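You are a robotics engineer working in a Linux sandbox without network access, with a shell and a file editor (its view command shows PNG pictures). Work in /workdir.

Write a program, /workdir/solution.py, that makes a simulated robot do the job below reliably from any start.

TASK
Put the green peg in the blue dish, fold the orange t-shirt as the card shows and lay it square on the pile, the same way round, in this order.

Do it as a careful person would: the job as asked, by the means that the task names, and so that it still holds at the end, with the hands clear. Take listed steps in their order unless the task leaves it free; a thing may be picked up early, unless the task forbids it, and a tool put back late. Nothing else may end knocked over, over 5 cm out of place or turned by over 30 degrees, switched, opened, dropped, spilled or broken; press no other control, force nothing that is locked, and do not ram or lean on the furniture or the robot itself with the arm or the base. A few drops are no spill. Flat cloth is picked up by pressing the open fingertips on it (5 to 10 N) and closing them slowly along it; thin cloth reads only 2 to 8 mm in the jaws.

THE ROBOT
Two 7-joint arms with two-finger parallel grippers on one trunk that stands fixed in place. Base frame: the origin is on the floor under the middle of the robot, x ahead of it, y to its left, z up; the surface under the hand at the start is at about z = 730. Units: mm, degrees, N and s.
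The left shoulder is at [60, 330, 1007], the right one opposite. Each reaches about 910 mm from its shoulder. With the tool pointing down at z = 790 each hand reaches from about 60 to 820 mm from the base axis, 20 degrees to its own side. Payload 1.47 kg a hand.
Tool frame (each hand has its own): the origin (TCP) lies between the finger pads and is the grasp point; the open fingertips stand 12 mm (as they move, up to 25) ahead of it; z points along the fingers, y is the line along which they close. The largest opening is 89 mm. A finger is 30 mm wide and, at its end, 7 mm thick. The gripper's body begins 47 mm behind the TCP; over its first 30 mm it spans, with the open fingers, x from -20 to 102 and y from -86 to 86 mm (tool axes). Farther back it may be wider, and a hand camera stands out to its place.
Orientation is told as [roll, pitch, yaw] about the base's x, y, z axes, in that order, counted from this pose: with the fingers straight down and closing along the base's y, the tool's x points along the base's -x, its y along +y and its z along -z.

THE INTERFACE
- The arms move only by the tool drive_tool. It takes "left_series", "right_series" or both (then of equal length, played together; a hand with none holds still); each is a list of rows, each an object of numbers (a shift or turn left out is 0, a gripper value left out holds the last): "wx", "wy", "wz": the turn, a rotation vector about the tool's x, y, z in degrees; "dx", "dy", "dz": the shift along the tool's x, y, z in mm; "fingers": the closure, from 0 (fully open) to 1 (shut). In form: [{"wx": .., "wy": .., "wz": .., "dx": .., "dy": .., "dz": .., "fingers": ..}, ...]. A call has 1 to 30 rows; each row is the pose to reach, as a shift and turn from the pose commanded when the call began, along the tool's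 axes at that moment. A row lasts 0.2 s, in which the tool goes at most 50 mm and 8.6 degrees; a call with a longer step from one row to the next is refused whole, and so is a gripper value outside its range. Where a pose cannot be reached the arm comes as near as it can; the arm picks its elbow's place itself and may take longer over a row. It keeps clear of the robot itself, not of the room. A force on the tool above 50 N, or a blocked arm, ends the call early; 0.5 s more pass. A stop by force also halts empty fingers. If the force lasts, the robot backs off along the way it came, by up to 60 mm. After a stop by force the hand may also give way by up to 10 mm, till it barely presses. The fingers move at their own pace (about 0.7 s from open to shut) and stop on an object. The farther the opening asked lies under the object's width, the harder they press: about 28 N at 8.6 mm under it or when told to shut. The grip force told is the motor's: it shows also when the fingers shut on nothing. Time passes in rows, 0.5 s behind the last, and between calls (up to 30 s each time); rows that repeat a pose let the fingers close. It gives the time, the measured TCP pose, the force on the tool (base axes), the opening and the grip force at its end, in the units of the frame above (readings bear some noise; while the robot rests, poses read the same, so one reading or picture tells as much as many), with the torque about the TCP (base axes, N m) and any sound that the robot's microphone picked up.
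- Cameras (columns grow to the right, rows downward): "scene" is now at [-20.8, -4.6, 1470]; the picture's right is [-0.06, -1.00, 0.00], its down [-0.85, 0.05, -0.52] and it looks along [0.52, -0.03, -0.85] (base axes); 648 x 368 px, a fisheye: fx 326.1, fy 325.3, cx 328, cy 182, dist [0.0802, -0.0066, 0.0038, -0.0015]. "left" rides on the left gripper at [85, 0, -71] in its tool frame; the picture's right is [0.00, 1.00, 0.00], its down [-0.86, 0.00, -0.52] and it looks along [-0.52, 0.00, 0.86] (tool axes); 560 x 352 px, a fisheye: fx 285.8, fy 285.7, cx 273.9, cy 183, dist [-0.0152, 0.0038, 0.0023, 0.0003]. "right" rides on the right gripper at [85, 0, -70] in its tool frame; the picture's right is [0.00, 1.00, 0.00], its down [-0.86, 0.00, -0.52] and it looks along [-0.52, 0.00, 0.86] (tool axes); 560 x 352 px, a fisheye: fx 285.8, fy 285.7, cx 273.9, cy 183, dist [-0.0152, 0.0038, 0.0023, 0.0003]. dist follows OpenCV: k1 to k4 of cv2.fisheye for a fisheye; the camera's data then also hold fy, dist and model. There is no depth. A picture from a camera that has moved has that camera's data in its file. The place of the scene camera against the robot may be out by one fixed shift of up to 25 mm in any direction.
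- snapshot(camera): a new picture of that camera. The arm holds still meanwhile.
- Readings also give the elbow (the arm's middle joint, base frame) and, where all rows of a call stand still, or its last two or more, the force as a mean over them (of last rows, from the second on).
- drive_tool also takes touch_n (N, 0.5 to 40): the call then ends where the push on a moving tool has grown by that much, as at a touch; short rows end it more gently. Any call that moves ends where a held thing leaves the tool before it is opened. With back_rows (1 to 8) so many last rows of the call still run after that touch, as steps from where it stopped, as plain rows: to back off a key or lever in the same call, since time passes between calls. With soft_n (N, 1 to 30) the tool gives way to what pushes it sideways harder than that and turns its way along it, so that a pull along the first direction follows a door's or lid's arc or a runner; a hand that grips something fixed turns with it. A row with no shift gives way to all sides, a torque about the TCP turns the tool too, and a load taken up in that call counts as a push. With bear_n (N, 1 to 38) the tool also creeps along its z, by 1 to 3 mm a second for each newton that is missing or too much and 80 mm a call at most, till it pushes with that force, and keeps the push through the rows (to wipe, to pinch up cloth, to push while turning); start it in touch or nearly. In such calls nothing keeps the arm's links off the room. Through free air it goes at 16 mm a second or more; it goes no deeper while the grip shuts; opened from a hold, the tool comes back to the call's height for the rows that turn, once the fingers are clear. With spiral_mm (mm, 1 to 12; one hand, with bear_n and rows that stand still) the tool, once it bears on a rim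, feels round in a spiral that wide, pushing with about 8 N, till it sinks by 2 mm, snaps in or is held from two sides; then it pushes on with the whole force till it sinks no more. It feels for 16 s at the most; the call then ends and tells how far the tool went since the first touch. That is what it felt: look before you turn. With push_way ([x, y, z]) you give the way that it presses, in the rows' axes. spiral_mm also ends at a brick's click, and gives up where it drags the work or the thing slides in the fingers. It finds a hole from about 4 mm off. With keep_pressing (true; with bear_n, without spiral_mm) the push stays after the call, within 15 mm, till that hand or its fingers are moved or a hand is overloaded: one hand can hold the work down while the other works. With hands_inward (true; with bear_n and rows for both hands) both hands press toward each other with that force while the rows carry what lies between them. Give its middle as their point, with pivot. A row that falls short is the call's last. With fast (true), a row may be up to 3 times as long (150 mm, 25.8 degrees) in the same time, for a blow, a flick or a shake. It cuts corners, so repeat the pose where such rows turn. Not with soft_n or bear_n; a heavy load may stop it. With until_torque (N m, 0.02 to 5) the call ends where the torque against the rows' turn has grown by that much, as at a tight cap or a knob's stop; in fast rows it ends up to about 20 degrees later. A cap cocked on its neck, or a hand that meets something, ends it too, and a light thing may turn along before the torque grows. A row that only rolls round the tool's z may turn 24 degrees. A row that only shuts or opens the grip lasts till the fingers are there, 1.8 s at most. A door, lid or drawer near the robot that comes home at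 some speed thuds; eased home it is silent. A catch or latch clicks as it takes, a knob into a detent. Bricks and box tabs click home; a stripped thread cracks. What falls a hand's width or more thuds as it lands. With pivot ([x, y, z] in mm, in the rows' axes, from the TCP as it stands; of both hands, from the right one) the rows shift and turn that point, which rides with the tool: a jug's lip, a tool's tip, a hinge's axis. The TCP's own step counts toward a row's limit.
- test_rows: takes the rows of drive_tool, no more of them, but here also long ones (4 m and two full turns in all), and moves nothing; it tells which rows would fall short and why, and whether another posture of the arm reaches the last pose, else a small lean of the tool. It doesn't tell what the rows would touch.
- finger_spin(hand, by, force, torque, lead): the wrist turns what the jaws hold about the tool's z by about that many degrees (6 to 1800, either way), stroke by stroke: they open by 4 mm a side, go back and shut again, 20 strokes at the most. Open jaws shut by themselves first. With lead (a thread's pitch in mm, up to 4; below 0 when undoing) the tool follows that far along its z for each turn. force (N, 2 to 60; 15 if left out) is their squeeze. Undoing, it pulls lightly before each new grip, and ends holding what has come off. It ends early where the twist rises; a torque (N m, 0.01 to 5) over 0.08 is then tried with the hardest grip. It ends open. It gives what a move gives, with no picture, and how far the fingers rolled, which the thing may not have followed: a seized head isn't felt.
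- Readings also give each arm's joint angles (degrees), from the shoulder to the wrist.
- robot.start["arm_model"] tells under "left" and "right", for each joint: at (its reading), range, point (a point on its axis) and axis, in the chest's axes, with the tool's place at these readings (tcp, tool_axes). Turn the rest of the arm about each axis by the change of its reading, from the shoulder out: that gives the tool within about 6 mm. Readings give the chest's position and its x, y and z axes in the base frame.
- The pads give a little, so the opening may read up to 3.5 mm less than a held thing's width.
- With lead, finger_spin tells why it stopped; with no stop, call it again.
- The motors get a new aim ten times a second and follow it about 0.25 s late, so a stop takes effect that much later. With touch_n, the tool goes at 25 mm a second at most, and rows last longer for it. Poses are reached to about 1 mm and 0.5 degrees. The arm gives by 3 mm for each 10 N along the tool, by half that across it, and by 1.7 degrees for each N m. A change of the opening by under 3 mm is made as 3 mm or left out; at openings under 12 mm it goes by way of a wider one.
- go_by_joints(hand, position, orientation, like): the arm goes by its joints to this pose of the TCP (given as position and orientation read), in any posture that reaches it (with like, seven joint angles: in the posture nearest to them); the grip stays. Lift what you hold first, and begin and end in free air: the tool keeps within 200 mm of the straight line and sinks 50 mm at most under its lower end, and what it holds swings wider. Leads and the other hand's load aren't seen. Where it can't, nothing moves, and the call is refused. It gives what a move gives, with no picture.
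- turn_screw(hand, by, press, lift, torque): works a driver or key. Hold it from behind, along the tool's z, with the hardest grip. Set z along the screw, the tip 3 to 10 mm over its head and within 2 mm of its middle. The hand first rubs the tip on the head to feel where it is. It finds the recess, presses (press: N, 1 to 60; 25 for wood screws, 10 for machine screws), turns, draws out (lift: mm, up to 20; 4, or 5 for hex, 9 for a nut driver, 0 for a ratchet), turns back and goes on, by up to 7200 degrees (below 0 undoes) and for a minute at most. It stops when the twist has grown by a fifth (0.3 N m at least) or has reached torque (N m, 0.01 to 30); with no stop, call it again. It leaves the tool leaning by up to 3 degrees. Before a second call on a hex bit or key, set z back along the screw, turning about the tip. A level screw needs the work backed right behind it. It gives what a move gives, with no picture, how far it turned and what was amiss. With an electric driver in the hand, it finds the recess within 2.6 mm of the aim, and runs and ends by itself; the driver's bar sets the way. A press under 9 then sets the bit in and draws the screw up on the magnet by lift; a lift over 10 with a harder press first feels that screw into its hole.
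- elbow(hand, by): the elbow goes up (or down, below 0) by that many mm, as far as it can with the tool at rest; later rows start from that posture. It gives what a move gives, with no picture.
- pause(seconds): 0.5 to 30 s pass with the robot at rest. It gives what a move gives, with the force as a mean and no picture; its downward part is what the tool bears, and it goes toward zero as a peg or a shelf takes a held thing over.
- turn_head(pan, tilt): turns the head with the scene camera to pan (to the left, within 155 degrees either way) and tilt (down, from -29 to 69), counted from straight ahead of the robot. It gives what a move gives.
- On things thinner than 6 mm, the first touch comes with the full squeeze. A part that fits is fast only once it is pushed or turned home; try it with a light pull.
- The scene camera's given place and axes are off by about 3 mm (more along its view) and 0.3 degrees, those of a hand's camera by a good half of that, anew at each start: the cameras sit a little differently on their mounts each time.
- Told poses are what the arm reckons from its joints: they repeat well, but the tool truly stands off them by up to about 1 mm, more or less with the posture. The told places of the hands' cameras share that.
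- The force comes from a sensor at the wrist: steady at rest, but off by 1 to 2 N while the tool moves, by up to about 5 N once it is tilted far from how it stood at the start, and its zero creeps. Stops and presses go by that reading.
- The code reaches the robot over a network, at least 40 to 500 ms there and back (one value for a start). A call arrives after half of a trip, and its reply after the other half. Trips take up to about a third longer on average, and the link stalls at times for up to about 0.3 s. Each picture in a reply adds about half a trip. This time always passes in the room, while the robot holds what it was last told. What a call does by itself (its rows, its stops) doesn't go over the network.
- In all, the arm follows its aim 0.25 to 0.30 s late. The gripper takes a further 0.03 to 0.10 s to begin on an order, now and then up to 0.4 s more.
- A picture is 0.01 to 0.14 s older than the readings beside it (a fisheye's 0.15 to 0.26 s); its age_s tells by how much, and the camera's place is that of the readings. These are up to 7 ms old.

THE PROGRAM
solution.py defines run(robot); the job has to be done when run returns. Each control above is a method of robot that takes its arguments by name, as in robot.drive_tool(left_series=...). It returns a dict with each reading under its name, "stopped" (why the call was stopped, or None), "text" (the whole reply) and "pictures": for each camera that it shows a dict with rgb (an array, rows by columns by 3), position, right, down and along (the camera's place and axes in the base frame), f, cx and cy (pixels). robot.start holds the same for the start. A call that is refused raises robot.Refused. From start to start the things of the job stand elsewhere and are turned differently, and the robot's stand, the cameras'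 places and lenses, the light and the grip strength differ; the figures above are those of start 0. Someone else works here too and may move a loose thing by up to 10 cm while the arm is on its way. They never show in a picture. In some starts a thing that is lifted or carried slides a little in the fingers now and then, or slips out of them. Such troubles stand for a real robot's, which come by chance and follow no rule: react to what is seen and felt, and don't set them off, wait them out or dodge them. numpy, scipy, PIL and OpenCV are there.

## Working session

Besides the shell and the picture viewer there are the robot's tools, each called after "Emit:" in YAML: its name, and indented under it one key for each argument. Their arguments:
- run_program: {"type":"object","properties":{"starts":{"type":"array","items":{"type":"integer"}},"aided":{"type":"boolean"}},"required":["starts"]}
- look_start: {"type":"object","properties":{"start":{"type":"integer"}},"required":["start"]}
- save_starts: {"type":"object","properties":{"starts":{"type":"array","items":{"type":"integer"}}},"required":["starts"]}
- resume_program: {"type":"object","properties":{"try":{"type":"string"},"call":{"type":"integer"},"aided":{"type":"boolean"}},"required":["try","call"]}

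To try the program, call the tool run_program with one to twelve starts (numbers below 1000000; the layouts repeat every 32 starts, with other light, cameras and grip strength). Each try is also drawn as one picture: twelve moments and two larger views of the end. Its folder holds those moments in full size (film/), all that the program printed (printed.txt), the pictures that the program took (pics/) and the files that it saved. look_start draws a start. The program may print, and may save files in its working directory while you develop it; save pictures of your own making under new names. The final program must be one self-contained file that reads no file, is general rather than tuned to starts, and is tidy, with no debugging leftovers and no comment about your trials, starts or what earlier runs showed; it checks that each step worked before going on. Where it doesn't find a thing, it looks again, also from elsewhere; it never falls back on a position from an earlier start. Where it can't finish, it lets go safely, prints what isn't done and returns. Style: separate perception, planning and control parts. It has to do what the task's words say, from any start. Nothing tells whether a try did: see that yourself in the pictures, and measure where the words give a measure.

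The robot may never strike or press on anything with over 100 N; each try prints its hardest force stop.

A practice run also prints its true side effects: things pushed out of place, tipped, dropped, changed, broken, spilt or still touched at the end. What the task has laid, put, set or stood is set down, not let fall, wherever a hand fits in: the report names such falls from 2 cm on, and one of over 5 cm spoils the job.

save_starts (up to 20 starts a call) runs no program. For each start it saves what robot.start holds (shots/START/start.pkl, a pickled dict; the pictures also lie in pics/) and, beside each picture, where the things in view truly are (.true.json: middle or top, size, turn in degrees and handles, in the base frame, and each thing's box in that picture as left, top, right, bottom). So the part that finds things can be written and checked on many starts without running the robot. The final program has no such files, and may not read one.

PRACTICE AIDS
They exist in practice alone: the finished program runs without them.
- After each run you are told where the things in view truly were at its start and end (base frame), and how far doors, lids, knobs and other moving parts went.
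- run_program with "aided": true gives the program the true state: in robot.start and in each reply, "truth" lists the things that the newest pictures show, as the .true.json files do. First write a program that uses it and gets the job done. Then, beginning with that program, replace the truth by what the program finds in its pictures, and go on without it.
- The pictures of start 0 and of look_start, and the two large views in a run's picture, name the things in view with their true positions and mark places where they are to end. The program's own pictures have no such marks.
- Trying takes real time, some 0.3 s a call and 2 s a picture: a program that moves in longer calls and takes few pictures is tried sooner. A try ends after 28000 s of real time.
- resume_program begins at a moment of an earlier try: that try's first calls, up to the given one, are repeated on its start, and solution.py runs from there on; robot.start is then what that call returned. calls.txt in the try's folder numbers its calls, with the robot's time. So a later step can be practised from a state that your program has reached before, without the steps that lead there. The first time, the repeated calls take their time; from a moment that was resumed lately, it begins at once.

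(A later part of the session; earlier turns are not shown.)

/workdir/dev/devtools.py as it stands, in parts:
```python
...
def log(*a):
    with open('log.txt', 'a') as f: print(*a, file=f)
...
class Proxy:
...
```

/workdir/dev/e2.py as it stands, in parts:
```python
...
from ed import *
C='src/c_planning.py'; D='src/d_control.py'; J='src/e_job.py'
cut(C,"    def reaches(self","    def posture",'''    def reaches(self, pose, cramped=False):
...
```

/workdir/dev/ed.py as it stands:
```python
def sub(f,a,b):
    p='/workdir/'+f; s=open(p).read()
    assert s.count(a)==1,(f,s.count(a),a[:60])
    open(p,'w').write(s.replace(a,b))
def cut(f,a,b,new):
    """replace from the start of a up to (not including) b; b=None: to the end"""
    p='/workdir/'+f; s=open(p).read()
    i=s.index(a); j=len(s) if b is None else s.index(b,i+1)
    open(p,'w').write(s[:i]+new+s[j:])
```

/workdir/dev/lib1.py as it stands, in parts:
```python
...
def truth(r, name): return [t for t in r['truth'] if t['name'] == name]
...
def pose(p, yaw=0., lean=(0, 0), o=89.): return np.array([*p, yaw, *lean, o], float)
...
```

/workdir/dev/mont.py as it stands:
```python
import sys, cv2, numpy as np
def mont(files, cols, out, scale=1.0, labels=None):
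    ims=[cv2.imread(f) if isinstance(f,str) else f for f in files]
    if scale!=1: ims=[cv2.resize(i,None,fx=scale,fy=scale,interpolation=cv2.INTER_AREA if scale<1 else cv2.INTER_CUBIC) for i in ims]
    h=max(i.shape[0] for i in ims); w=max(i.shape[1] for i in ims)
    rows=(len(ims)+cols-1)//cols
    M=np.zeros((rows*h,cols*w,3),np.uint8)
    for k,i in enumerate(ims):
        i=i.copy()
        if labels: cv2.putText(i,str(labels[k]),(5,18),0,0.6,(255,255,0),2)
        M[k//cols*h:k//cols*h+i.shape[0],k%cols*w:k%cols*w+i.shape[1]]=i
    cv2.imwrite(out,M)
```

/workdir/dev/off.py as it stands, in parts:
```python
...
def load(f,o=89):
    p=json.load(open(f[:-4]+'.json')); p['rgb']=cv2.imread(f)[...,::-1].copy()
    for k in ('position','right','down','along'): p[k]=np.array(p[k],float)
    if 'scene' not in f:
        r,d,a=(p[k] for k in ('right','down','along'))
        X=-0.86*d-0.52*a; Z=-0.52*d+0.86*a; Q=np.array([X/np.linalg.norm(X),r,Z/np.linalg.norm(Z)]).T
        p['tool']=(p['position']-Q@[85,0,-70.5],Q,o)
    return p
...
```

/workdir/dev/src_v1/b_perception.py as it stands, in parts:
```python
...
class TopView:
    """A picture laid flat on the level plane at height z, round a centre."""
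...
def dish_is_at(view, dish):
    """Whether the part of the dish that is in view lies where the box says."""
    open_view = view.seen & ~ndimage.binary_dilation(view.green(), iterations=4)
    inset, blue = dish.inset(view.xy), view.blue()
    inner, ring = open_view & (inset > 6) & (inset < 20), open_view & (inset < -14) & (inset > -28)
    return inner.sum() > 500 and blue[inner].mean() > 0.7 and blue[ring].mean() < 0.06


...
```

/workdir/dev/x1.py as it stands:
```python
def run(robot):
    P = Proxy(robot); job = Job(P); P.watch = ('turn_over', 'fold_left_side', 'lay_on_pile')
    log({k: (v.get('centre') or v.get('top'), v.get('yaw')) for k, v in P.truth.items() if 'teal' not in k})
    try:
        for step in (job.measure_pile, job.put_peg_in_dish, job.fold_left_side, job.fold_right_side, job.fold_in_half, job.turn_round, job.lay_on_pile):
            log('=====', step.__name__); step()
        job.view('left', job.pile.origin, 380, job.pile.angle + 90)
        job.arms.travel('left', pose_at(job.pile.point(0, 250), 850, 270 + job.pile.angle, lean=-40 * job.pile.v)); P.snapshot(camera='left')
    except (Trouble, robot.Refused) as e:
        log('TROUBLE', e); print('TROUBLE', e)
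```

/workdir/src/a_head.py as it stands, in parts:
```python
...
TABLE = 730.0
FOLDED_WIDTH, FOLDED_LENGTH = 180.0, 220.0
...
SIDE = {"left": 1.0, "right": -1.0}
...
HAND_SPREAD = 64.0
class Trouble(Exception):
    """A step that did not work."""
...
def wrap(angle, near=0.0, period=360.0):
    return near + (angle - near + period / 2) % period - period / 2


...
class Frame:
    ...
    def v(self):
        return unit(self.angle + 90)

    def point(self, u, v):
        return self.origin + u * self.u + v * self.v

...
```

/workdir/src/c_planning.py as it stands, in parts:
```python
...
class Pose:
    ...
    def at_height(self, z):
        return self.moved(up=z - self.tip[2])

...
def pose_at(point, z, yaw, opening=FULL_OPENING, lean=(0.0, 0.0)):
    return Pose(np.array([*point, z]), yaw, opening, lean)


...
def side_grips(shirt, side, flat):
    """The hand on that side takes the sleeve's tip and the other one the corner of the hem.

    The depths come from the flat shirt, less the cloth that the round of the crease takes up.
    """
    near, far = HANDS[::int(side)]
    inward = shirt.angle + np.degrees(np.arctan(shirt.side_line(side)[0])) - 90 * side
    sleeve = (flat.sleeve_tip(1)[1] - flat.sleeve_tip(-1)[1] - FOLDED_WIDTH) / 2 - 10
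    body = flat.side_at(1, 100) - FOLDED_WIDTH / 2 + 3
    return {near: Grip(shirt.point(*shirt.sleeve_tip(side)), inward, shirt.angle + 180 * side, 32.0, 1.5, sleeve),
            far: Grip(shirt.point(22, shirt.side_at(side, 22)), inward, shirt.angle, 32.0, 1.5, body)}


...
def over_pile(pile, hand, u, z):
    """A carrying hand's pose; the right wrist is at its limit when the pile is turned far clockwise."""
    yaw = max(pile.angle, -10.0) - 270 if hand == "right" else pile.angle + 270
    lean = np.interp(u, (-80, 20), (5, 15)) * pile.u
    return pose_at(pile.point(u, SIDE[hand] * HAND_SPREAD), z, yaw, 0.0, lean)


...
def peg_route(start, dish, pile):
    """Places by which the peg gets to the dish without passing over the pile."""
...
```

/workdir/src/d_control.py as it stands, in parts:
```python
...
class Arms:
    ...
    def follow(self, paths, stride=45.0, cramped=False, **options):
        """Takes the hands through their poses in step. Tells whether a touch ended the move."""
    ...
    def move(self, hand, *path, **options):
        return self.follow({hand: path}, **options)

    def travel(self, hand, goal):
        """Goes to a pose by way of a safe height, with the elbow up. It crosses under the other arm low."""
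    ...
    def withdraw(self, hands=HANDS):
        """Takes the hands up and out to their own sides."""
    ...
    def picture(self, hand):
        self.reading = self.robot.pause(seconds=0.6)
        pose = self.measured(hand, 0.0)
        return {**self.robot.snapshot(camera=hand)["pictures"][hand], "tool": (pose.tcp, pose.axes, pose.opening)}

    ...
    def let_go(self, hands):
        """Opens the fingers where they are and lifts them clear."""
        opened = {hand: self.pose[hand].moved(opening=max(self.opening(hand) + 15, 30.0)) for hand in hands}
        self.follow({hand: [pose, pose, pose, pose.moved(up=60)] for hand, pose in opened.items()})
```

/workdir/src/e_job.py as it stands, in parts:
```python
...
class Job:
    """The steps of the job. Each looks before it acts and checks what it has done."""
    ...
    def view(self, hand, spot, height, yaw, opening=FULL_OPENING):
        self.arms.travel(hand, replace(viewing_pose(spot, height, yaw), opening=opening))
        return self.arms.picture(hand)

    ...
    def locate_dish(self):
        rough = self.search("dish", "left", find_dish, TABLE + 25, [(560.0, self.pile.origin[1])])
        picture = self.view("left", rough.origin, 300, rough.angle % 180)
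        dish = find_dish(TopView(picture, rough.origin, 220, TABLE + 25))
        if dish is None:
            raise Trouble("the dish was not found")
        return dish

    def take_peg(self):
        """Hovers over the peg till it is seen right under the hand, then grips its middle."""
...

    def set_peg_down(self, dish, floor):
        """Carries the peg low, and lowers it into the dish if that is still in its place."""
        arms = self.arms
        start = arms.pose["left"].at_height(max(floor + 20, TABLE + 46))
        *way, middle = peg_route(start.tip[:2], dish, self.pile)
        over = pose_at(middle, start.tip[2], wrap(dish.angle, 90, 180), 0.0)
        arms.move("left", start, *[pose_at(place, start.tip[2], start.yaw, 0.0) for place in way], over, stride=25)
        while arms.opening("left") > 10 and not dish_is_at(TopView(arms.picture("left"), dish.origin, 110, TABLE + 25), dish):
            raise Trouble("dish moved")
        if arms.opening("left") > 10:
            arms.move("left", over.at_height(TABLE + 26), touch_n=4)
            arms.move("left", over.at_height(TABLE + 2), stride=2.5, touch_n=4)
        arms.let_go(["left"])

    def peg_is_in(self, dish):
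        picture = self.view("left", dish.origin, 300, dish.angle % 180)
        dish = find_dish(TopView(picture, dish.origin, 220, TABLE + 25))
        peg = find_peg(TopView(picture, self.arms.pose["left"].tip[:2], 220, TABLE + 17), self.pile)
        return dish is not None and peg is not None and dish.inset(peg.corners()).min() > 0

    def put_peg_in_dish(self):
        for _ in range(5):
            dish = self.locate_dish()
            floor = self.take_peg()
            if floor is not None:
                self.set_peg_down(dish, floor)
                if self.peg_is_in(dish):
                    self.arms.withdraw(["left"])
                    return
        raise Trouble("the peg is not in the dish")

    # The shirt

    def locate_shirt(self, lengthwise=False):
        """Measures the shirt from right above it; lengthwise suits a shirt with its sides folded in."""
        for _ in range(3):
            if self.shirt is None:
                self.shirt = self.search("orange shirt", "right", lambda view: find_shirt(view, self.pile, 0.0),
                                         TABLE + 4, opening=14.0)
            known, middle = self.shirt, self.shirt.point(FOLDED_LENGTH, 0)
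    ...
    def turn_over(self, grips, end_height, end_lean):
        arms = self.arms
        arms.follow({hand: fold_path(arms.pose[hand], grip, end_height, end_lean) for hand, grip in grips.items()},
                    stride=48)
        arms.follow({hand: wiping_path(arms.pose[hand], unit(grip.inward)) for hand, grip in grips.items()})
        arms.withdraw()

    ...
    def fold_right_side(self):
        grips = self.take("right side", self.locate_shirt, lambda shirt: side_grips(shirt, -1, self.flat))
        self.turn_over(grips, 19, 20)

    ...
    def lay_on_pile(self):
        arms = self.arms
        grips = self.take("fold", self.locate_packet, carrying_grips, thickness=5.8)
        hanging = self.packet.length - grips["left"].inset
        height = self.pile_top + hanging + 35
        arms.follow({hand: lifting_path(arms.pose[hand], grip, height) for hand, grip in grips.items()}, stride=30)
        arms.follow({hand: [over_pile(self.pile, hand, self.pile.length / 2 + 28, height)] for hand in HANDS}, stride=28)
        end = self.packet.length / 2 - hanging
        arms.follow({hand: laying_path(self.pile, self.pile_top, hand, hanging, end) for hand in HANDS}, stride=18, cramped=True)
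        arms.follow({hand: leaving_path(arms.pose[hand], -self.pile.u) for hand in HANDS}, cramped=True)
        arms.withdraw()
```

```bash
cd /workdir && ls; ls tries 2>/dev/null | tail -20; cat dev/k.sh dev/l.sh dev/s.py dev/ed.py dev/off.py
```

```text
dev
pics
runs
shots
solution.py
src
start0
#!/bin/bash
# key lines of a run's log
for d in /workdir/runs/$1*; do echo "## $(basename $d)"; sed -n "/${2:-===== fold_left}/,\$p" $d/log.txt | grep "measure_shirt\|squared_box\|TROUBLE\|REFUSED\|reach\|stop${3:+\\|$3}" | sed 's/ w=[0-9]*//; s/   > //; s/measure_shirt //; s/squared_box //' | cut -c1-${4:-200}; done
#!/bin/bash
# usage: l.sh run [from-pattern]  : compact log
f=$(ls -d /workdir/runs/$1* | tail -1)/log.txt
sed -n "/${2:-.}/,\$p" $f | grep -v "travel/view\|withdraw/\|snap [a-z]* $" | cut -c1-${3:-250}
# stage sheet: one row per run; top views of the survey pictures after each fold and the end views
exec(open('/workdir/dev/off.py').read())
import re,os
rows=[]
for d in sorted(sum([glob.glob('/workdir/runs/'+a+'*') for a in sys.argv[1].split(',')],[])):
    fs=[f for f in sorted(glob.glob(d+'/pics/*.png')) if 'scene' not in f and '/000_' not in f]
    P=[(f,load(f)) for f in fs]
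    hi=[(f,p) for f,p in P if 'right' in f and p['position'][2]>1040]
    tiles=[]
    for f,p in hi:
        z=p['position'][2]
        if z>1150:
            v=search_view(p,TABLE+8); m=v.warm()&(np.abs(v.xy[...,1]-p['position'][1])<200)
            if (m.sum()*4>128000 or z>1225) and 'all' not in sys.argv: continue
        c=p['position'][:2]+([55,0] if z>1150 else [0,0]); r=250 if z>1080 else 150
        im=draw(TopView(p,c,r,TABLE+8,cell=r/200))[:400,:400]
        tiles.append(im[:,60:360] if z>1150 else im[:,100:300] if z>1080 else im[:,40:360])
    tiles=tiles[-int(os.environ.get('N',4)):]
    log=open(d+'/log.txt').read()
    if 'TROUBLE' not in log:
        m=re.search(r"'folded t-shirt': \(\[([-\d.]+), ([-\d.]+), [\d.]+\], ([-\d.]+)\)",log)
        L=[(f,p) for f,p in P if 'left' in f]
        if m:
            true=Box(np.array([float(m[1]),float(m[2])]),float(m[3])+90,229,189)
            tiles.append(draw(TopView(L[-2][1],true.origin,150,790,cell=.75),None,true)[:400,:400])
        s=cv2.rotate(cv2.imread(L[-1][0]),cv2.ROTATE_180)[90:200,170:390]; tiles.append(np.pad(cv2.resize(s,(440,220),interpolation=cv2.INTER_CUBIC),((0,180),(0,0),(0,0))))
    row=np.hstack(tiles).copy(); cv2.putText(row,os.path.basename(d),(3,16),0,.6,(255,255,0),2); rows.append(row)
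W=max(r.shape[1] for r in rows)
im=np.vstack([np.pad(r,((0,0),(0,W-r.shape[1]),(0,0))) for r in rows]); sc=float(os.environ.get('S',1))
cv2.imwrite('/workdir/dev/m1.png',cv2.resize(im,None,fx=sc,fy=sc,interpolation=cv2.INTER_AREA))
def sub(f,a,b):
    p='/workdir/'+f; s=open(p).read()
    assert s.count(a)==1,(f,s.count(a),a[:60])
    open(p,'w').write(s.replace(a,b))
def cut(f,a,b,new):
    """replace from the start of a up to (not including) b; b=None: to the end"""
    p='/workdir/'+f; s=open(p).read()
    i=s.index(a); j=len(s) if b is None else s.index(b,i+1)
    open(p,'w').write(s[:i]+new+s[j:])
import sys,glob,json; sys.path.insert(0,'/workdir/dev')
from mont import mont
exec(''.join(open(f).read() for f in sorted(glob.glob('/workdir/src/[a-c]_*.py'))))
def load(f,o=89):
    p=json.load(open(f[:-4]+'.json')); p['rgb']=cv2.imread(f)[...,::-1].copy()
    for k in ('position','right','down','along'): p[k]=np.array(p[k],float)
    if 'scene' not in f:
        r,d,a=(p[k] for k in ('right','down','along'))
        X=-0.86*d-0.52*a; Z=-0.52*d+0.86*a; Q=np.array([X/np.linalg.norm(X),r,Z/np.linalg.norm(Z)]).T
        p['tool']=(p['position']-Q@[85,0,-70.5],Q,o)
    return p
def files(run,cam): return sorted(glob.glob(f'/workdir/runs/{run}/pics/*{cam}.png'))
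def draw(view,mask=None,box=None):
    im=np.uint8(view.rgb[...,::-1]).copy(); im[~view.seen]//=3
    if mask is not None: im[mask&~ndimage.binary_erosion(mask)]=(255,0,0)
    if box is not None: im[np.abs(box.inset(view.xy))<.6*view.cell]=(0,255,0)
    return im[::-1,::-1].copy()
```

```bash
cd /workdir && ls runs | tail -8; ls runs/015_start0 runs/015_start0/film | head -40; grep "snap" runs/015_start0/log.txt | grep -v "snap [a-z]* $" | cut -c1-260 | tail -12; S=0.9 python3 dev/s.py 015
```

```text
013_start7
014_start0
014_start15
014_start7
015_start0
015_start11
015_start16
015_start6
runs/015_start0:
calls.txt
film
film.png
log.txt
pics
printed.txt
solution.py

runs/015_start0/film:
00_0s.png
01_22s.png
02_45s.png
03_72s.png
04_95s.png
05_119s.png
06_154s.png
07_179s.png
08_215s.png
09_260s.png
10_306s.png
11_337s.png
71 snap scene cent[537,-155,737] top_796 own_[[309,-326,732],[308,-24,761],[650,72,790],[656,-405,732]] lies1.0 neck[739,-150,732]
73 snap scene cent[536,-187,735] top_761 own_[[309,-326,732],[308,-126,748],[648,-181,752],[657,-404,732]] lies0.79 neck[738,-149,732]
75 snap scene cent[536,-188,734] top_751 own_[[309,-326,732],[309,-139,744],[640,-207,749],[657,-404,732]] lies0.79 neck[738,-149,732]
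94 snap scene cent[535,-157,737] top_761 own_[[308,-198,750],[308,-139,743],[639,-206,745],[651,-118,754]] lies0.51 neck[736,-151,732]
96 snap scene cent[535,-157,737] top_754 own_[[311,-185,741],[308,-139,743],[639,-206,745],[647,-106,747]] lies0.51 neck[736,-151,732]
115 snap scene cent[631,-155,744] top_785 own_[[712,-172,779],[723,-112,780],[639,-206,743],[646,-105,744]] lies0.24 neck[734,-151,732]
117 snap scene cent[633,-155,742] top_765 own_[[757,-167,732],[753,-128,732],[639,-206,743],[646,-105,744]] lies0.26 neck[734,-151,732]
138 snap right cent[541,-136,742] top_767 own_[[420,-156,732],[434,-192,732],[522,-89,742],[544,-188,744]] lies0.26 neck[447,-167,732]
152 snap scene cent[474,-155,911] top_1009 own_[[445,-122,789],[475,-184,794],[465,-104,900],[486,-204,890]] lies0.08 neck[489,-148,801]
154 snap scene cent[605,153,909] top_1008 own_[[600,192,787],[596,128,791],[622,205,900],[598,103,888]] lies0.07 neck[625,154,802]
156 snap scene cent[452,159,786] top_816 own_[[568,185,783],[555,116,781],[470,210,785],[463,101,780]] lies0.23 neck[558,150,783]
158 snap scene cent[451,159,785] top_810 own_[[568,184,783],[555,116,781],[471,209,785],[463,101,780]] lies0.25 neck[558,150,783]
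```

View /workdir/dev/m1.png

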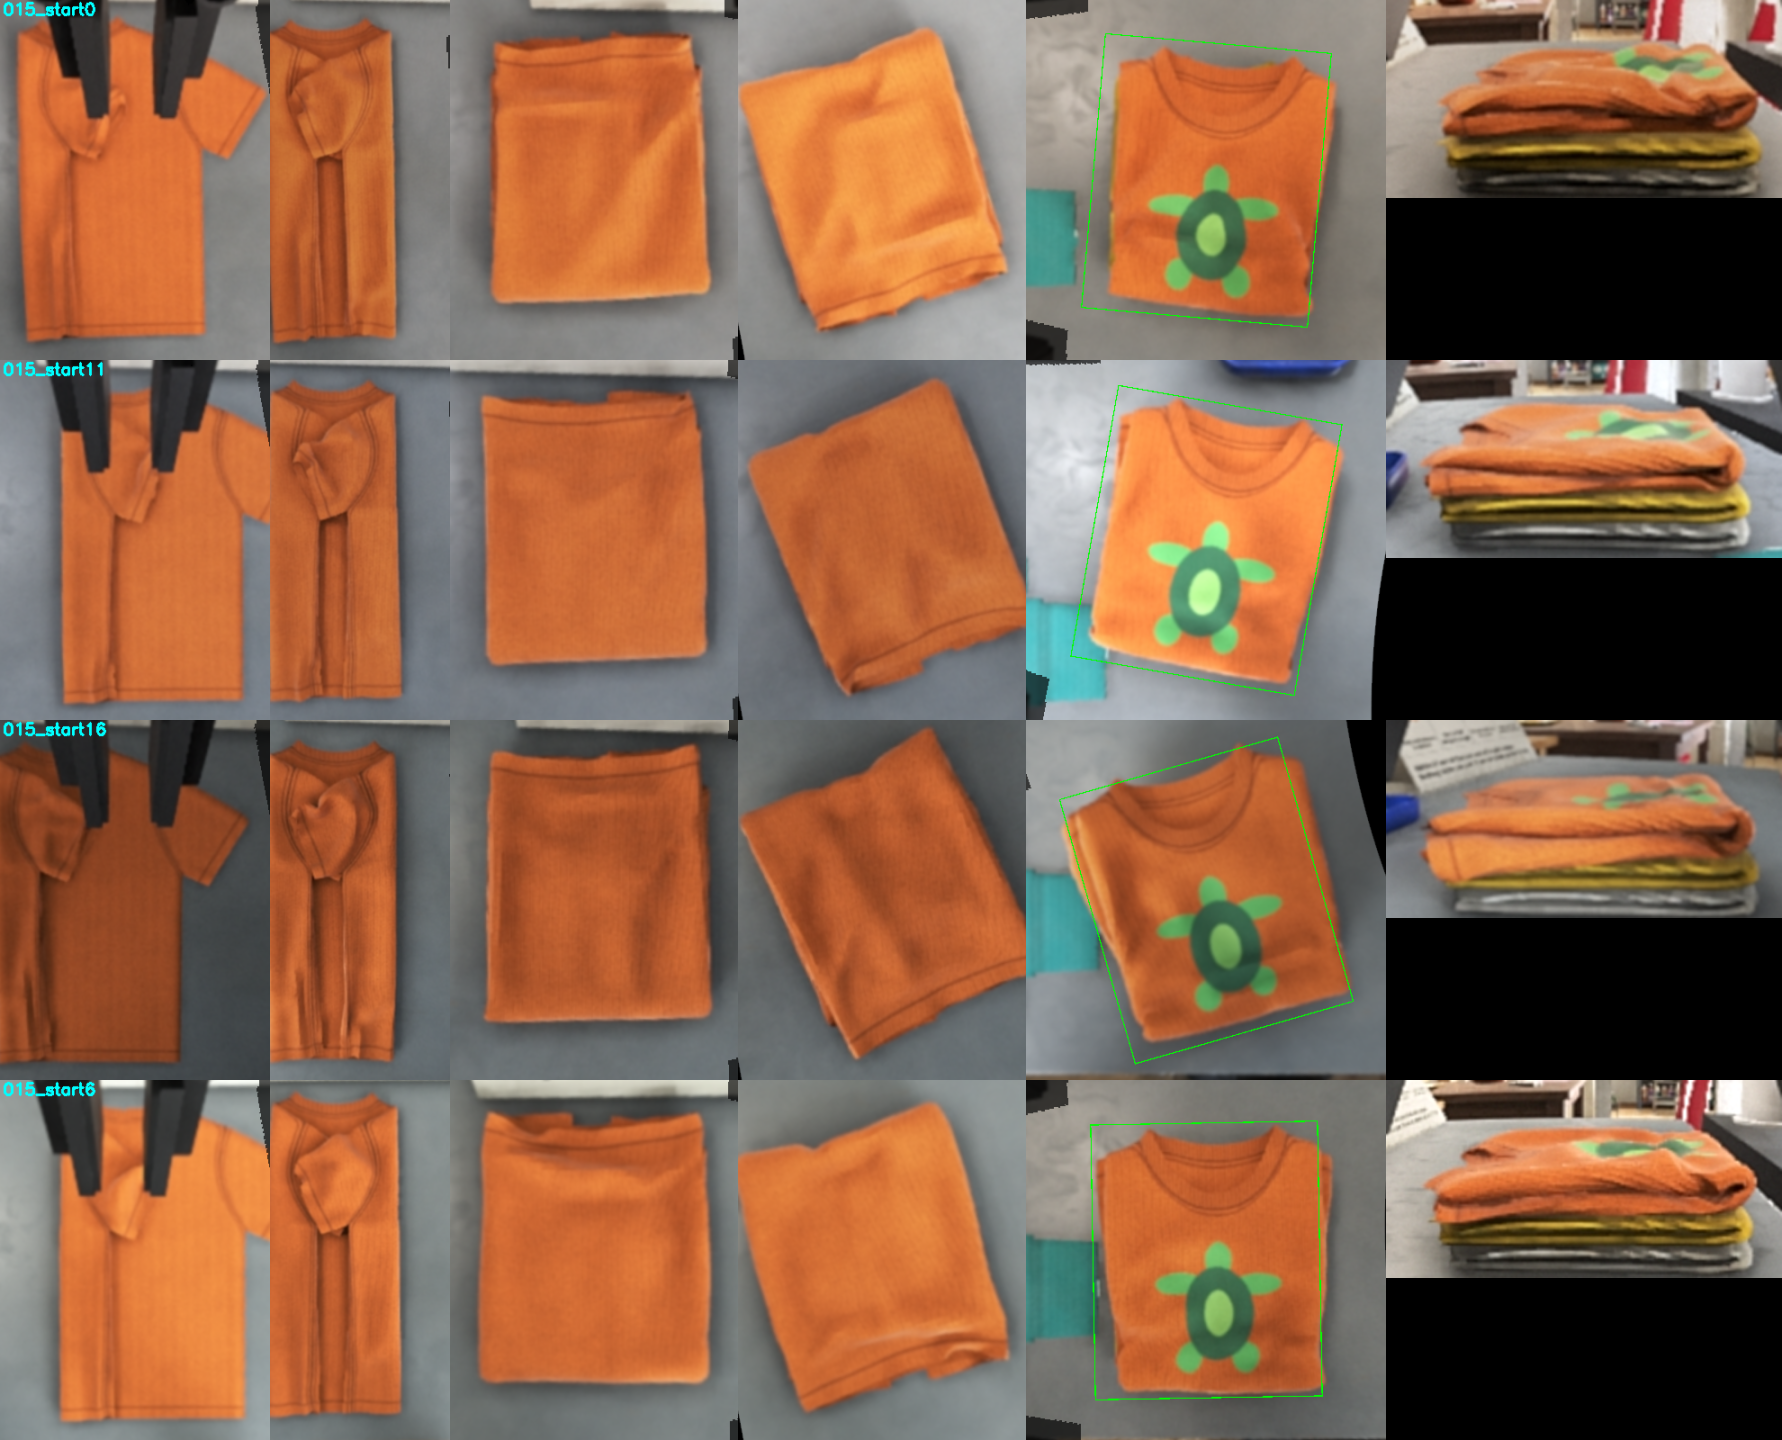

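```bash
cd /workdir && bash dev/k.sh 015 "===== fold_left" "" 170; cat runs/015_start16/printed.txt | head; python3 - <<'E'
import json
print([ (t['name'],list(t.keys())) for t in json.load(open('/workdir/shots/0/pics/000_scene.true.json'))] if isinstance(json.load(open('/workdir/shots/0/pics/000_scene.true.json')),list) else json.load(open('/workdir/shots/0/pics/000_scene.true.json')))
E
```

```text
## 015_start0
Shirt [302.0, -216.9] a-0.1 L428 left[165, 165]..[-217, -262] right[-165, -165]..[-207, -272] tips[301, 171][334, -258] sh0 
Shirt [301.0, -218.3] a-0.0 L435 left[166, 166]..[206, 250] right[-166, -166]..[-209, -251] tips[337, 258][335, -259] sh0 
Shirt [302.2, -203.2] a1.9 L448 left[126, 129]..[128, 126] right[-126, -129]..[-182, -203] tips[218, 129][333, -223] sh1 
Shirt [300.4, -159.0] a1.7 L447 left[88, 91]..[89, 87] right[-88, -91]..[-92, -92] tips[195, 91][283, -93] sh434 
Box [642.5, -152.2] a1.3 219x174 
Box [527.7, -139.0] a17.1 216x173 
## 015_start11
Shirt [254.0, -165.9] a-0.2 L442 left[164, 165]..[212, 225] right[-164, -165]..[-215, -200] tips[333, 257][334, -255] sh0 
Shirt [252.9, -165.7] a0.0 L433 left[165, 165]..[206, 244] right[-165, -165]..[-207, -247] tips[335, 257][334, -257] sh0 
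Shirt [248.9, -203.0] a0.4 L433 left[126, 127]..[171, -181] right[-126, -127]..[-168, -204] tips[166, 127][335, -218] sh-0 
Shirt [247.5, -167.1] a1.0 L446 left[93, 91]..[90, 86] right[-93, -91]..[-91, -91] tips[121, 93][207, -93] sh433 
Box [588.5, -161.9] a1.3 221x178 
Box [530.0, -162.0] a21.4 219x177 
## 015_start16
Shirt [255.2, -266.1] a0.0 L449 left[166, 166]..[212, 251] right[-166, -166]..[-211, -229] tips[336, 258][336, -258] sh433 
Shirt [254.5, -267.0] a0.2 L437 left[166, 166]..[208, 250] right[-166, -167]..[-209, -249] tips[336, 259][337, -259] sh0 
Shirt [248.9, -212.6] a0.2 L442 left[129, 132]..[132, 133] right[-128, -132]..[-181, -212] tips[308, 134][335, -225] sh1 
Shirt [246.5, -170.9] a0.0 L447 left[88, 92]..[93, 92] right[-89, -92]..[-91, -91] tips[250, 93][245, -92] sh434 
Box [591.0, -173.7] a0.1 227x181 
Box [535.7, -170.7] a24.5 222x180 
## 015_start6
Shirt [248.0, -114.8] a-0.0 L440 left[167, 166]..[210, 243] right[-167, -167]..[-206, -267] tips[337, 259][337, -259] sh436 
Shirt [249.0, -114.4] a-0.0 L435 left[166, 166]..[208, 250] right[-166, -166]..[-207, -252] tips[337, 259][336, -258] sh0 
Shirt [247.6, -150.2] a-0.1 L435 left[130, 130]..[182, -202] right[-130, -130]..[-172, -210] tips[169, 131][337, -221] sh-1 
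Shirt [252.0, -112.5] a0.3 L452 left[95, 95]..[95, 89] right[-95, -95]..[-95, -93] tips[136, 96][212, -96] sh439 
Box [593.5, -110.8] a0.0 221x186 
Box [531.3, -91.6] a15.2 219x184 
{'time_s': 0.0, 'things': [{'name': 'green peg', 'centre': [325.0, -17.0, 738.0], 'size': [82.0, 22.0, 16.0], 'yaw': 17.0, 'tilt': 0, 'foot_top_z': [730.0, 746.0], 'box': [311, 199, 328, 231]}, {'name': 'kid dish', 'top': [727.0, 125.0, 735.0], 'size': [122.0, 92.0], 'yaw': -90.0}, {'name': 'orange t-shirt', 'centre': [536.0, -215.0, 732.0], 'corners': [[651.0, -468.0, 733.0], [651.0, 37.0, 733.0], [305.0, -49.0, 732.0], [304.0, -382.0, 732.0]], 'top_z': 738.0, 'own_corners': [[304.0, -382.0, 732.0], [305.0, -49.0, 732.0], [651.0, 37.0, 733.0], [651.0, -468.0, 733.0]], 'lies_open': 1.0, 'neck': [739.0, -215.0, 732.0], 'box': [295, 95, 460, 224]}, {'name': 'folded t-shirt', 'centre': [465.0, 165.0, 761.0], 'size': [189.0, 229.0, 21.0], 'yaw': -95.0, 'tilt': 0, 'foot_top_z': [751.0, 772.0], 'box': [213, 136, 288, 207]}, {'name': 'folded t-shirt', 'centre': [463.0, 153.0, 740.0], 'size': [189.0, 229.0, 21.0], 'yaw': -97.0, 'tilt': 0, 'foot_top_z': [728.0, 752.0], 'box': [215, 149, 290, 212]}, {'name': 'teal mailer right inner wall', 'centre': [406.0, 327.0, 731.0], 'handles': [[406.0, 306.0, 731.0]], 'moves': 'turns', 'axis': [-1.0, 0.0, 0.0], 'pivot': [406.0, 356.0, 731.0], 'now': -0.0, 'shut_open': [90.0, 0.0], 'box': [179, 179, 205, 211]}, {'name': 'teal mailer right wall top', 'centre': [406.0, 359.0, 731.0], 'moves': 'turns', 'axis': [-1.0, 0.0, 0.0], 'pivot': [406.0, 363.0, 731.0], 'now': -0.0, 'shut_open': [90.0, 0.0], 'box': [177, 179, 186, 211]}, {'name': 'teal mailer right outer wall', 'centre': [406.0, 392.0, 731.0], 'moves': 'turns', 'axis': [-1.0, 0.0, 0.0], 'pivot': [406.0, 422.0,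 731.0], 'now': -0.0, 'shut_open': [90.0, 0.0], 'box': [157, 179, 183, 214]}]}
```

```bash
cd /workdir && cp -r src dev/src_v2 && python3 - <<'E'
exec(open('dev/ed.py').read())
sub('src/c_planning.py',"- FOLDED_WIDTH) / 2 - 10","- FOLDED_WIDTH) / 2 - 9")
sub('src/c_planning.py',"pile.point(u, SIDE[hand] * HAND_SPREAD), z, yaw","pile.point(u, SIDE[hand] * HAND_SPREAD + 5), z, yaw")
sub('src/e_job.py',"self.turn_over(grips, 19, 20)","self.turn_over(grips, 22, 20)")
cut('src/e_job.py',"    def set_peg_down","    def peg_is_in",'''    def set_peg_down(self, dish, floor):
        """Carries the peg low and lowers it into the dish; if that has moved, it goes back where it lay."""
        arms = self.arms
        start = arms.pose["left"].at_height(max(floor + 20, TABLE + 46))
        *way, middle = peg_route(start.tip[:2], dish, self.pile)
        route = [start, *(pose_at(place, start.tip[2], start.yaw, 0.0) for place in way),
                 pose_at(middle, start.tip[2], wrap(dish.angle, 90, 180), 0.0)]
        arms.move("left", *route, stride=25)
        if not dish_is_at(TopView(arms.picture("left"), dish.origin, 110, TABLE + 25), dish):
            arms.move("left", *route[::-1], stride=25)
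        arms.set_down(["left"])

''')
cut('src/e_job.py',"    def put_peg_in_dish","    # The shirt",'''    def put_peg_in_dish(self):
        dish = self.locate_dish()
        floor = self.take_peg()
        if floor is None:
            raise Trouble("the peg could not be gripped")
        self.set_peg_down(dish, floor)
        if not self.peg_is_in(dish):
            raise Trouble("the peg is not in the dish")
        self.arms.withdraw(["left"])

''')
s=open('src/d_control.py').read()
s+='''
    def set_down(self, hands):
        """Lowers the hands till they or what they hold touch down, and lets go."""
        for stride, height in ((45.0, TABLE + 26), (2.5, TABLE + 2)):
            paths = {hand: [self.pose[hand].at_height(min(height, self.pose[hand].tip[2]))] for hand in hands}
            if self.follow(paths, stride, cramped=True, touch_n=4):
                break
        self.let_go(hands)
'''
open('src/d_control.py','w').write(s)
sub('src/e_job.py',"        end = self.packet.length / 2 - hanging\n","        arms.picture('left'); arms.picture('right')\n        end = self.packet.length / 2 - hanging\n")
open('dev/x1.py','w').write('''def run(robot):
    P = Proxy(robot); job = Job(P); P.watch = ('turn_over', 'lay_on_pile')
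    log({k: (v.get('centre') or v.get('top'), v.get('yaw')) for k, v in P.truth.items() if 'teal' not in k})
    def peg():
        for k in range(4):
            try: return job.put_peg_in_dish()
            except Trouble as e:
                log('PEGTROUBLE', e); print('PEG', e); job.arms.let_go(['left'])
        raise Trouble('peg')
    try:
        for step in (job.measure_pile, peg, job.fold_left_side, job.fold_right_side, job.fold_in_half, job.turn_round, job.lay_on_pile):
            log('=====', step.__name__); step()
        job.view('left', job.pile.origin, 380, job.pile.angle + 90)
        job.arms.travel('left', pose_at(job.pile.point(0, 250), 850, 270 + job.pile.angle, lean=-40 * job.pile.v)); P.snapshot(camera='left')
    except (Trouble, robot.Refused) as e:
        log('TROUBLE', e); print('TROUBLE', e)
''')
E
python3 dev/build.py dev/x1.py
```

```text
926 lines
```

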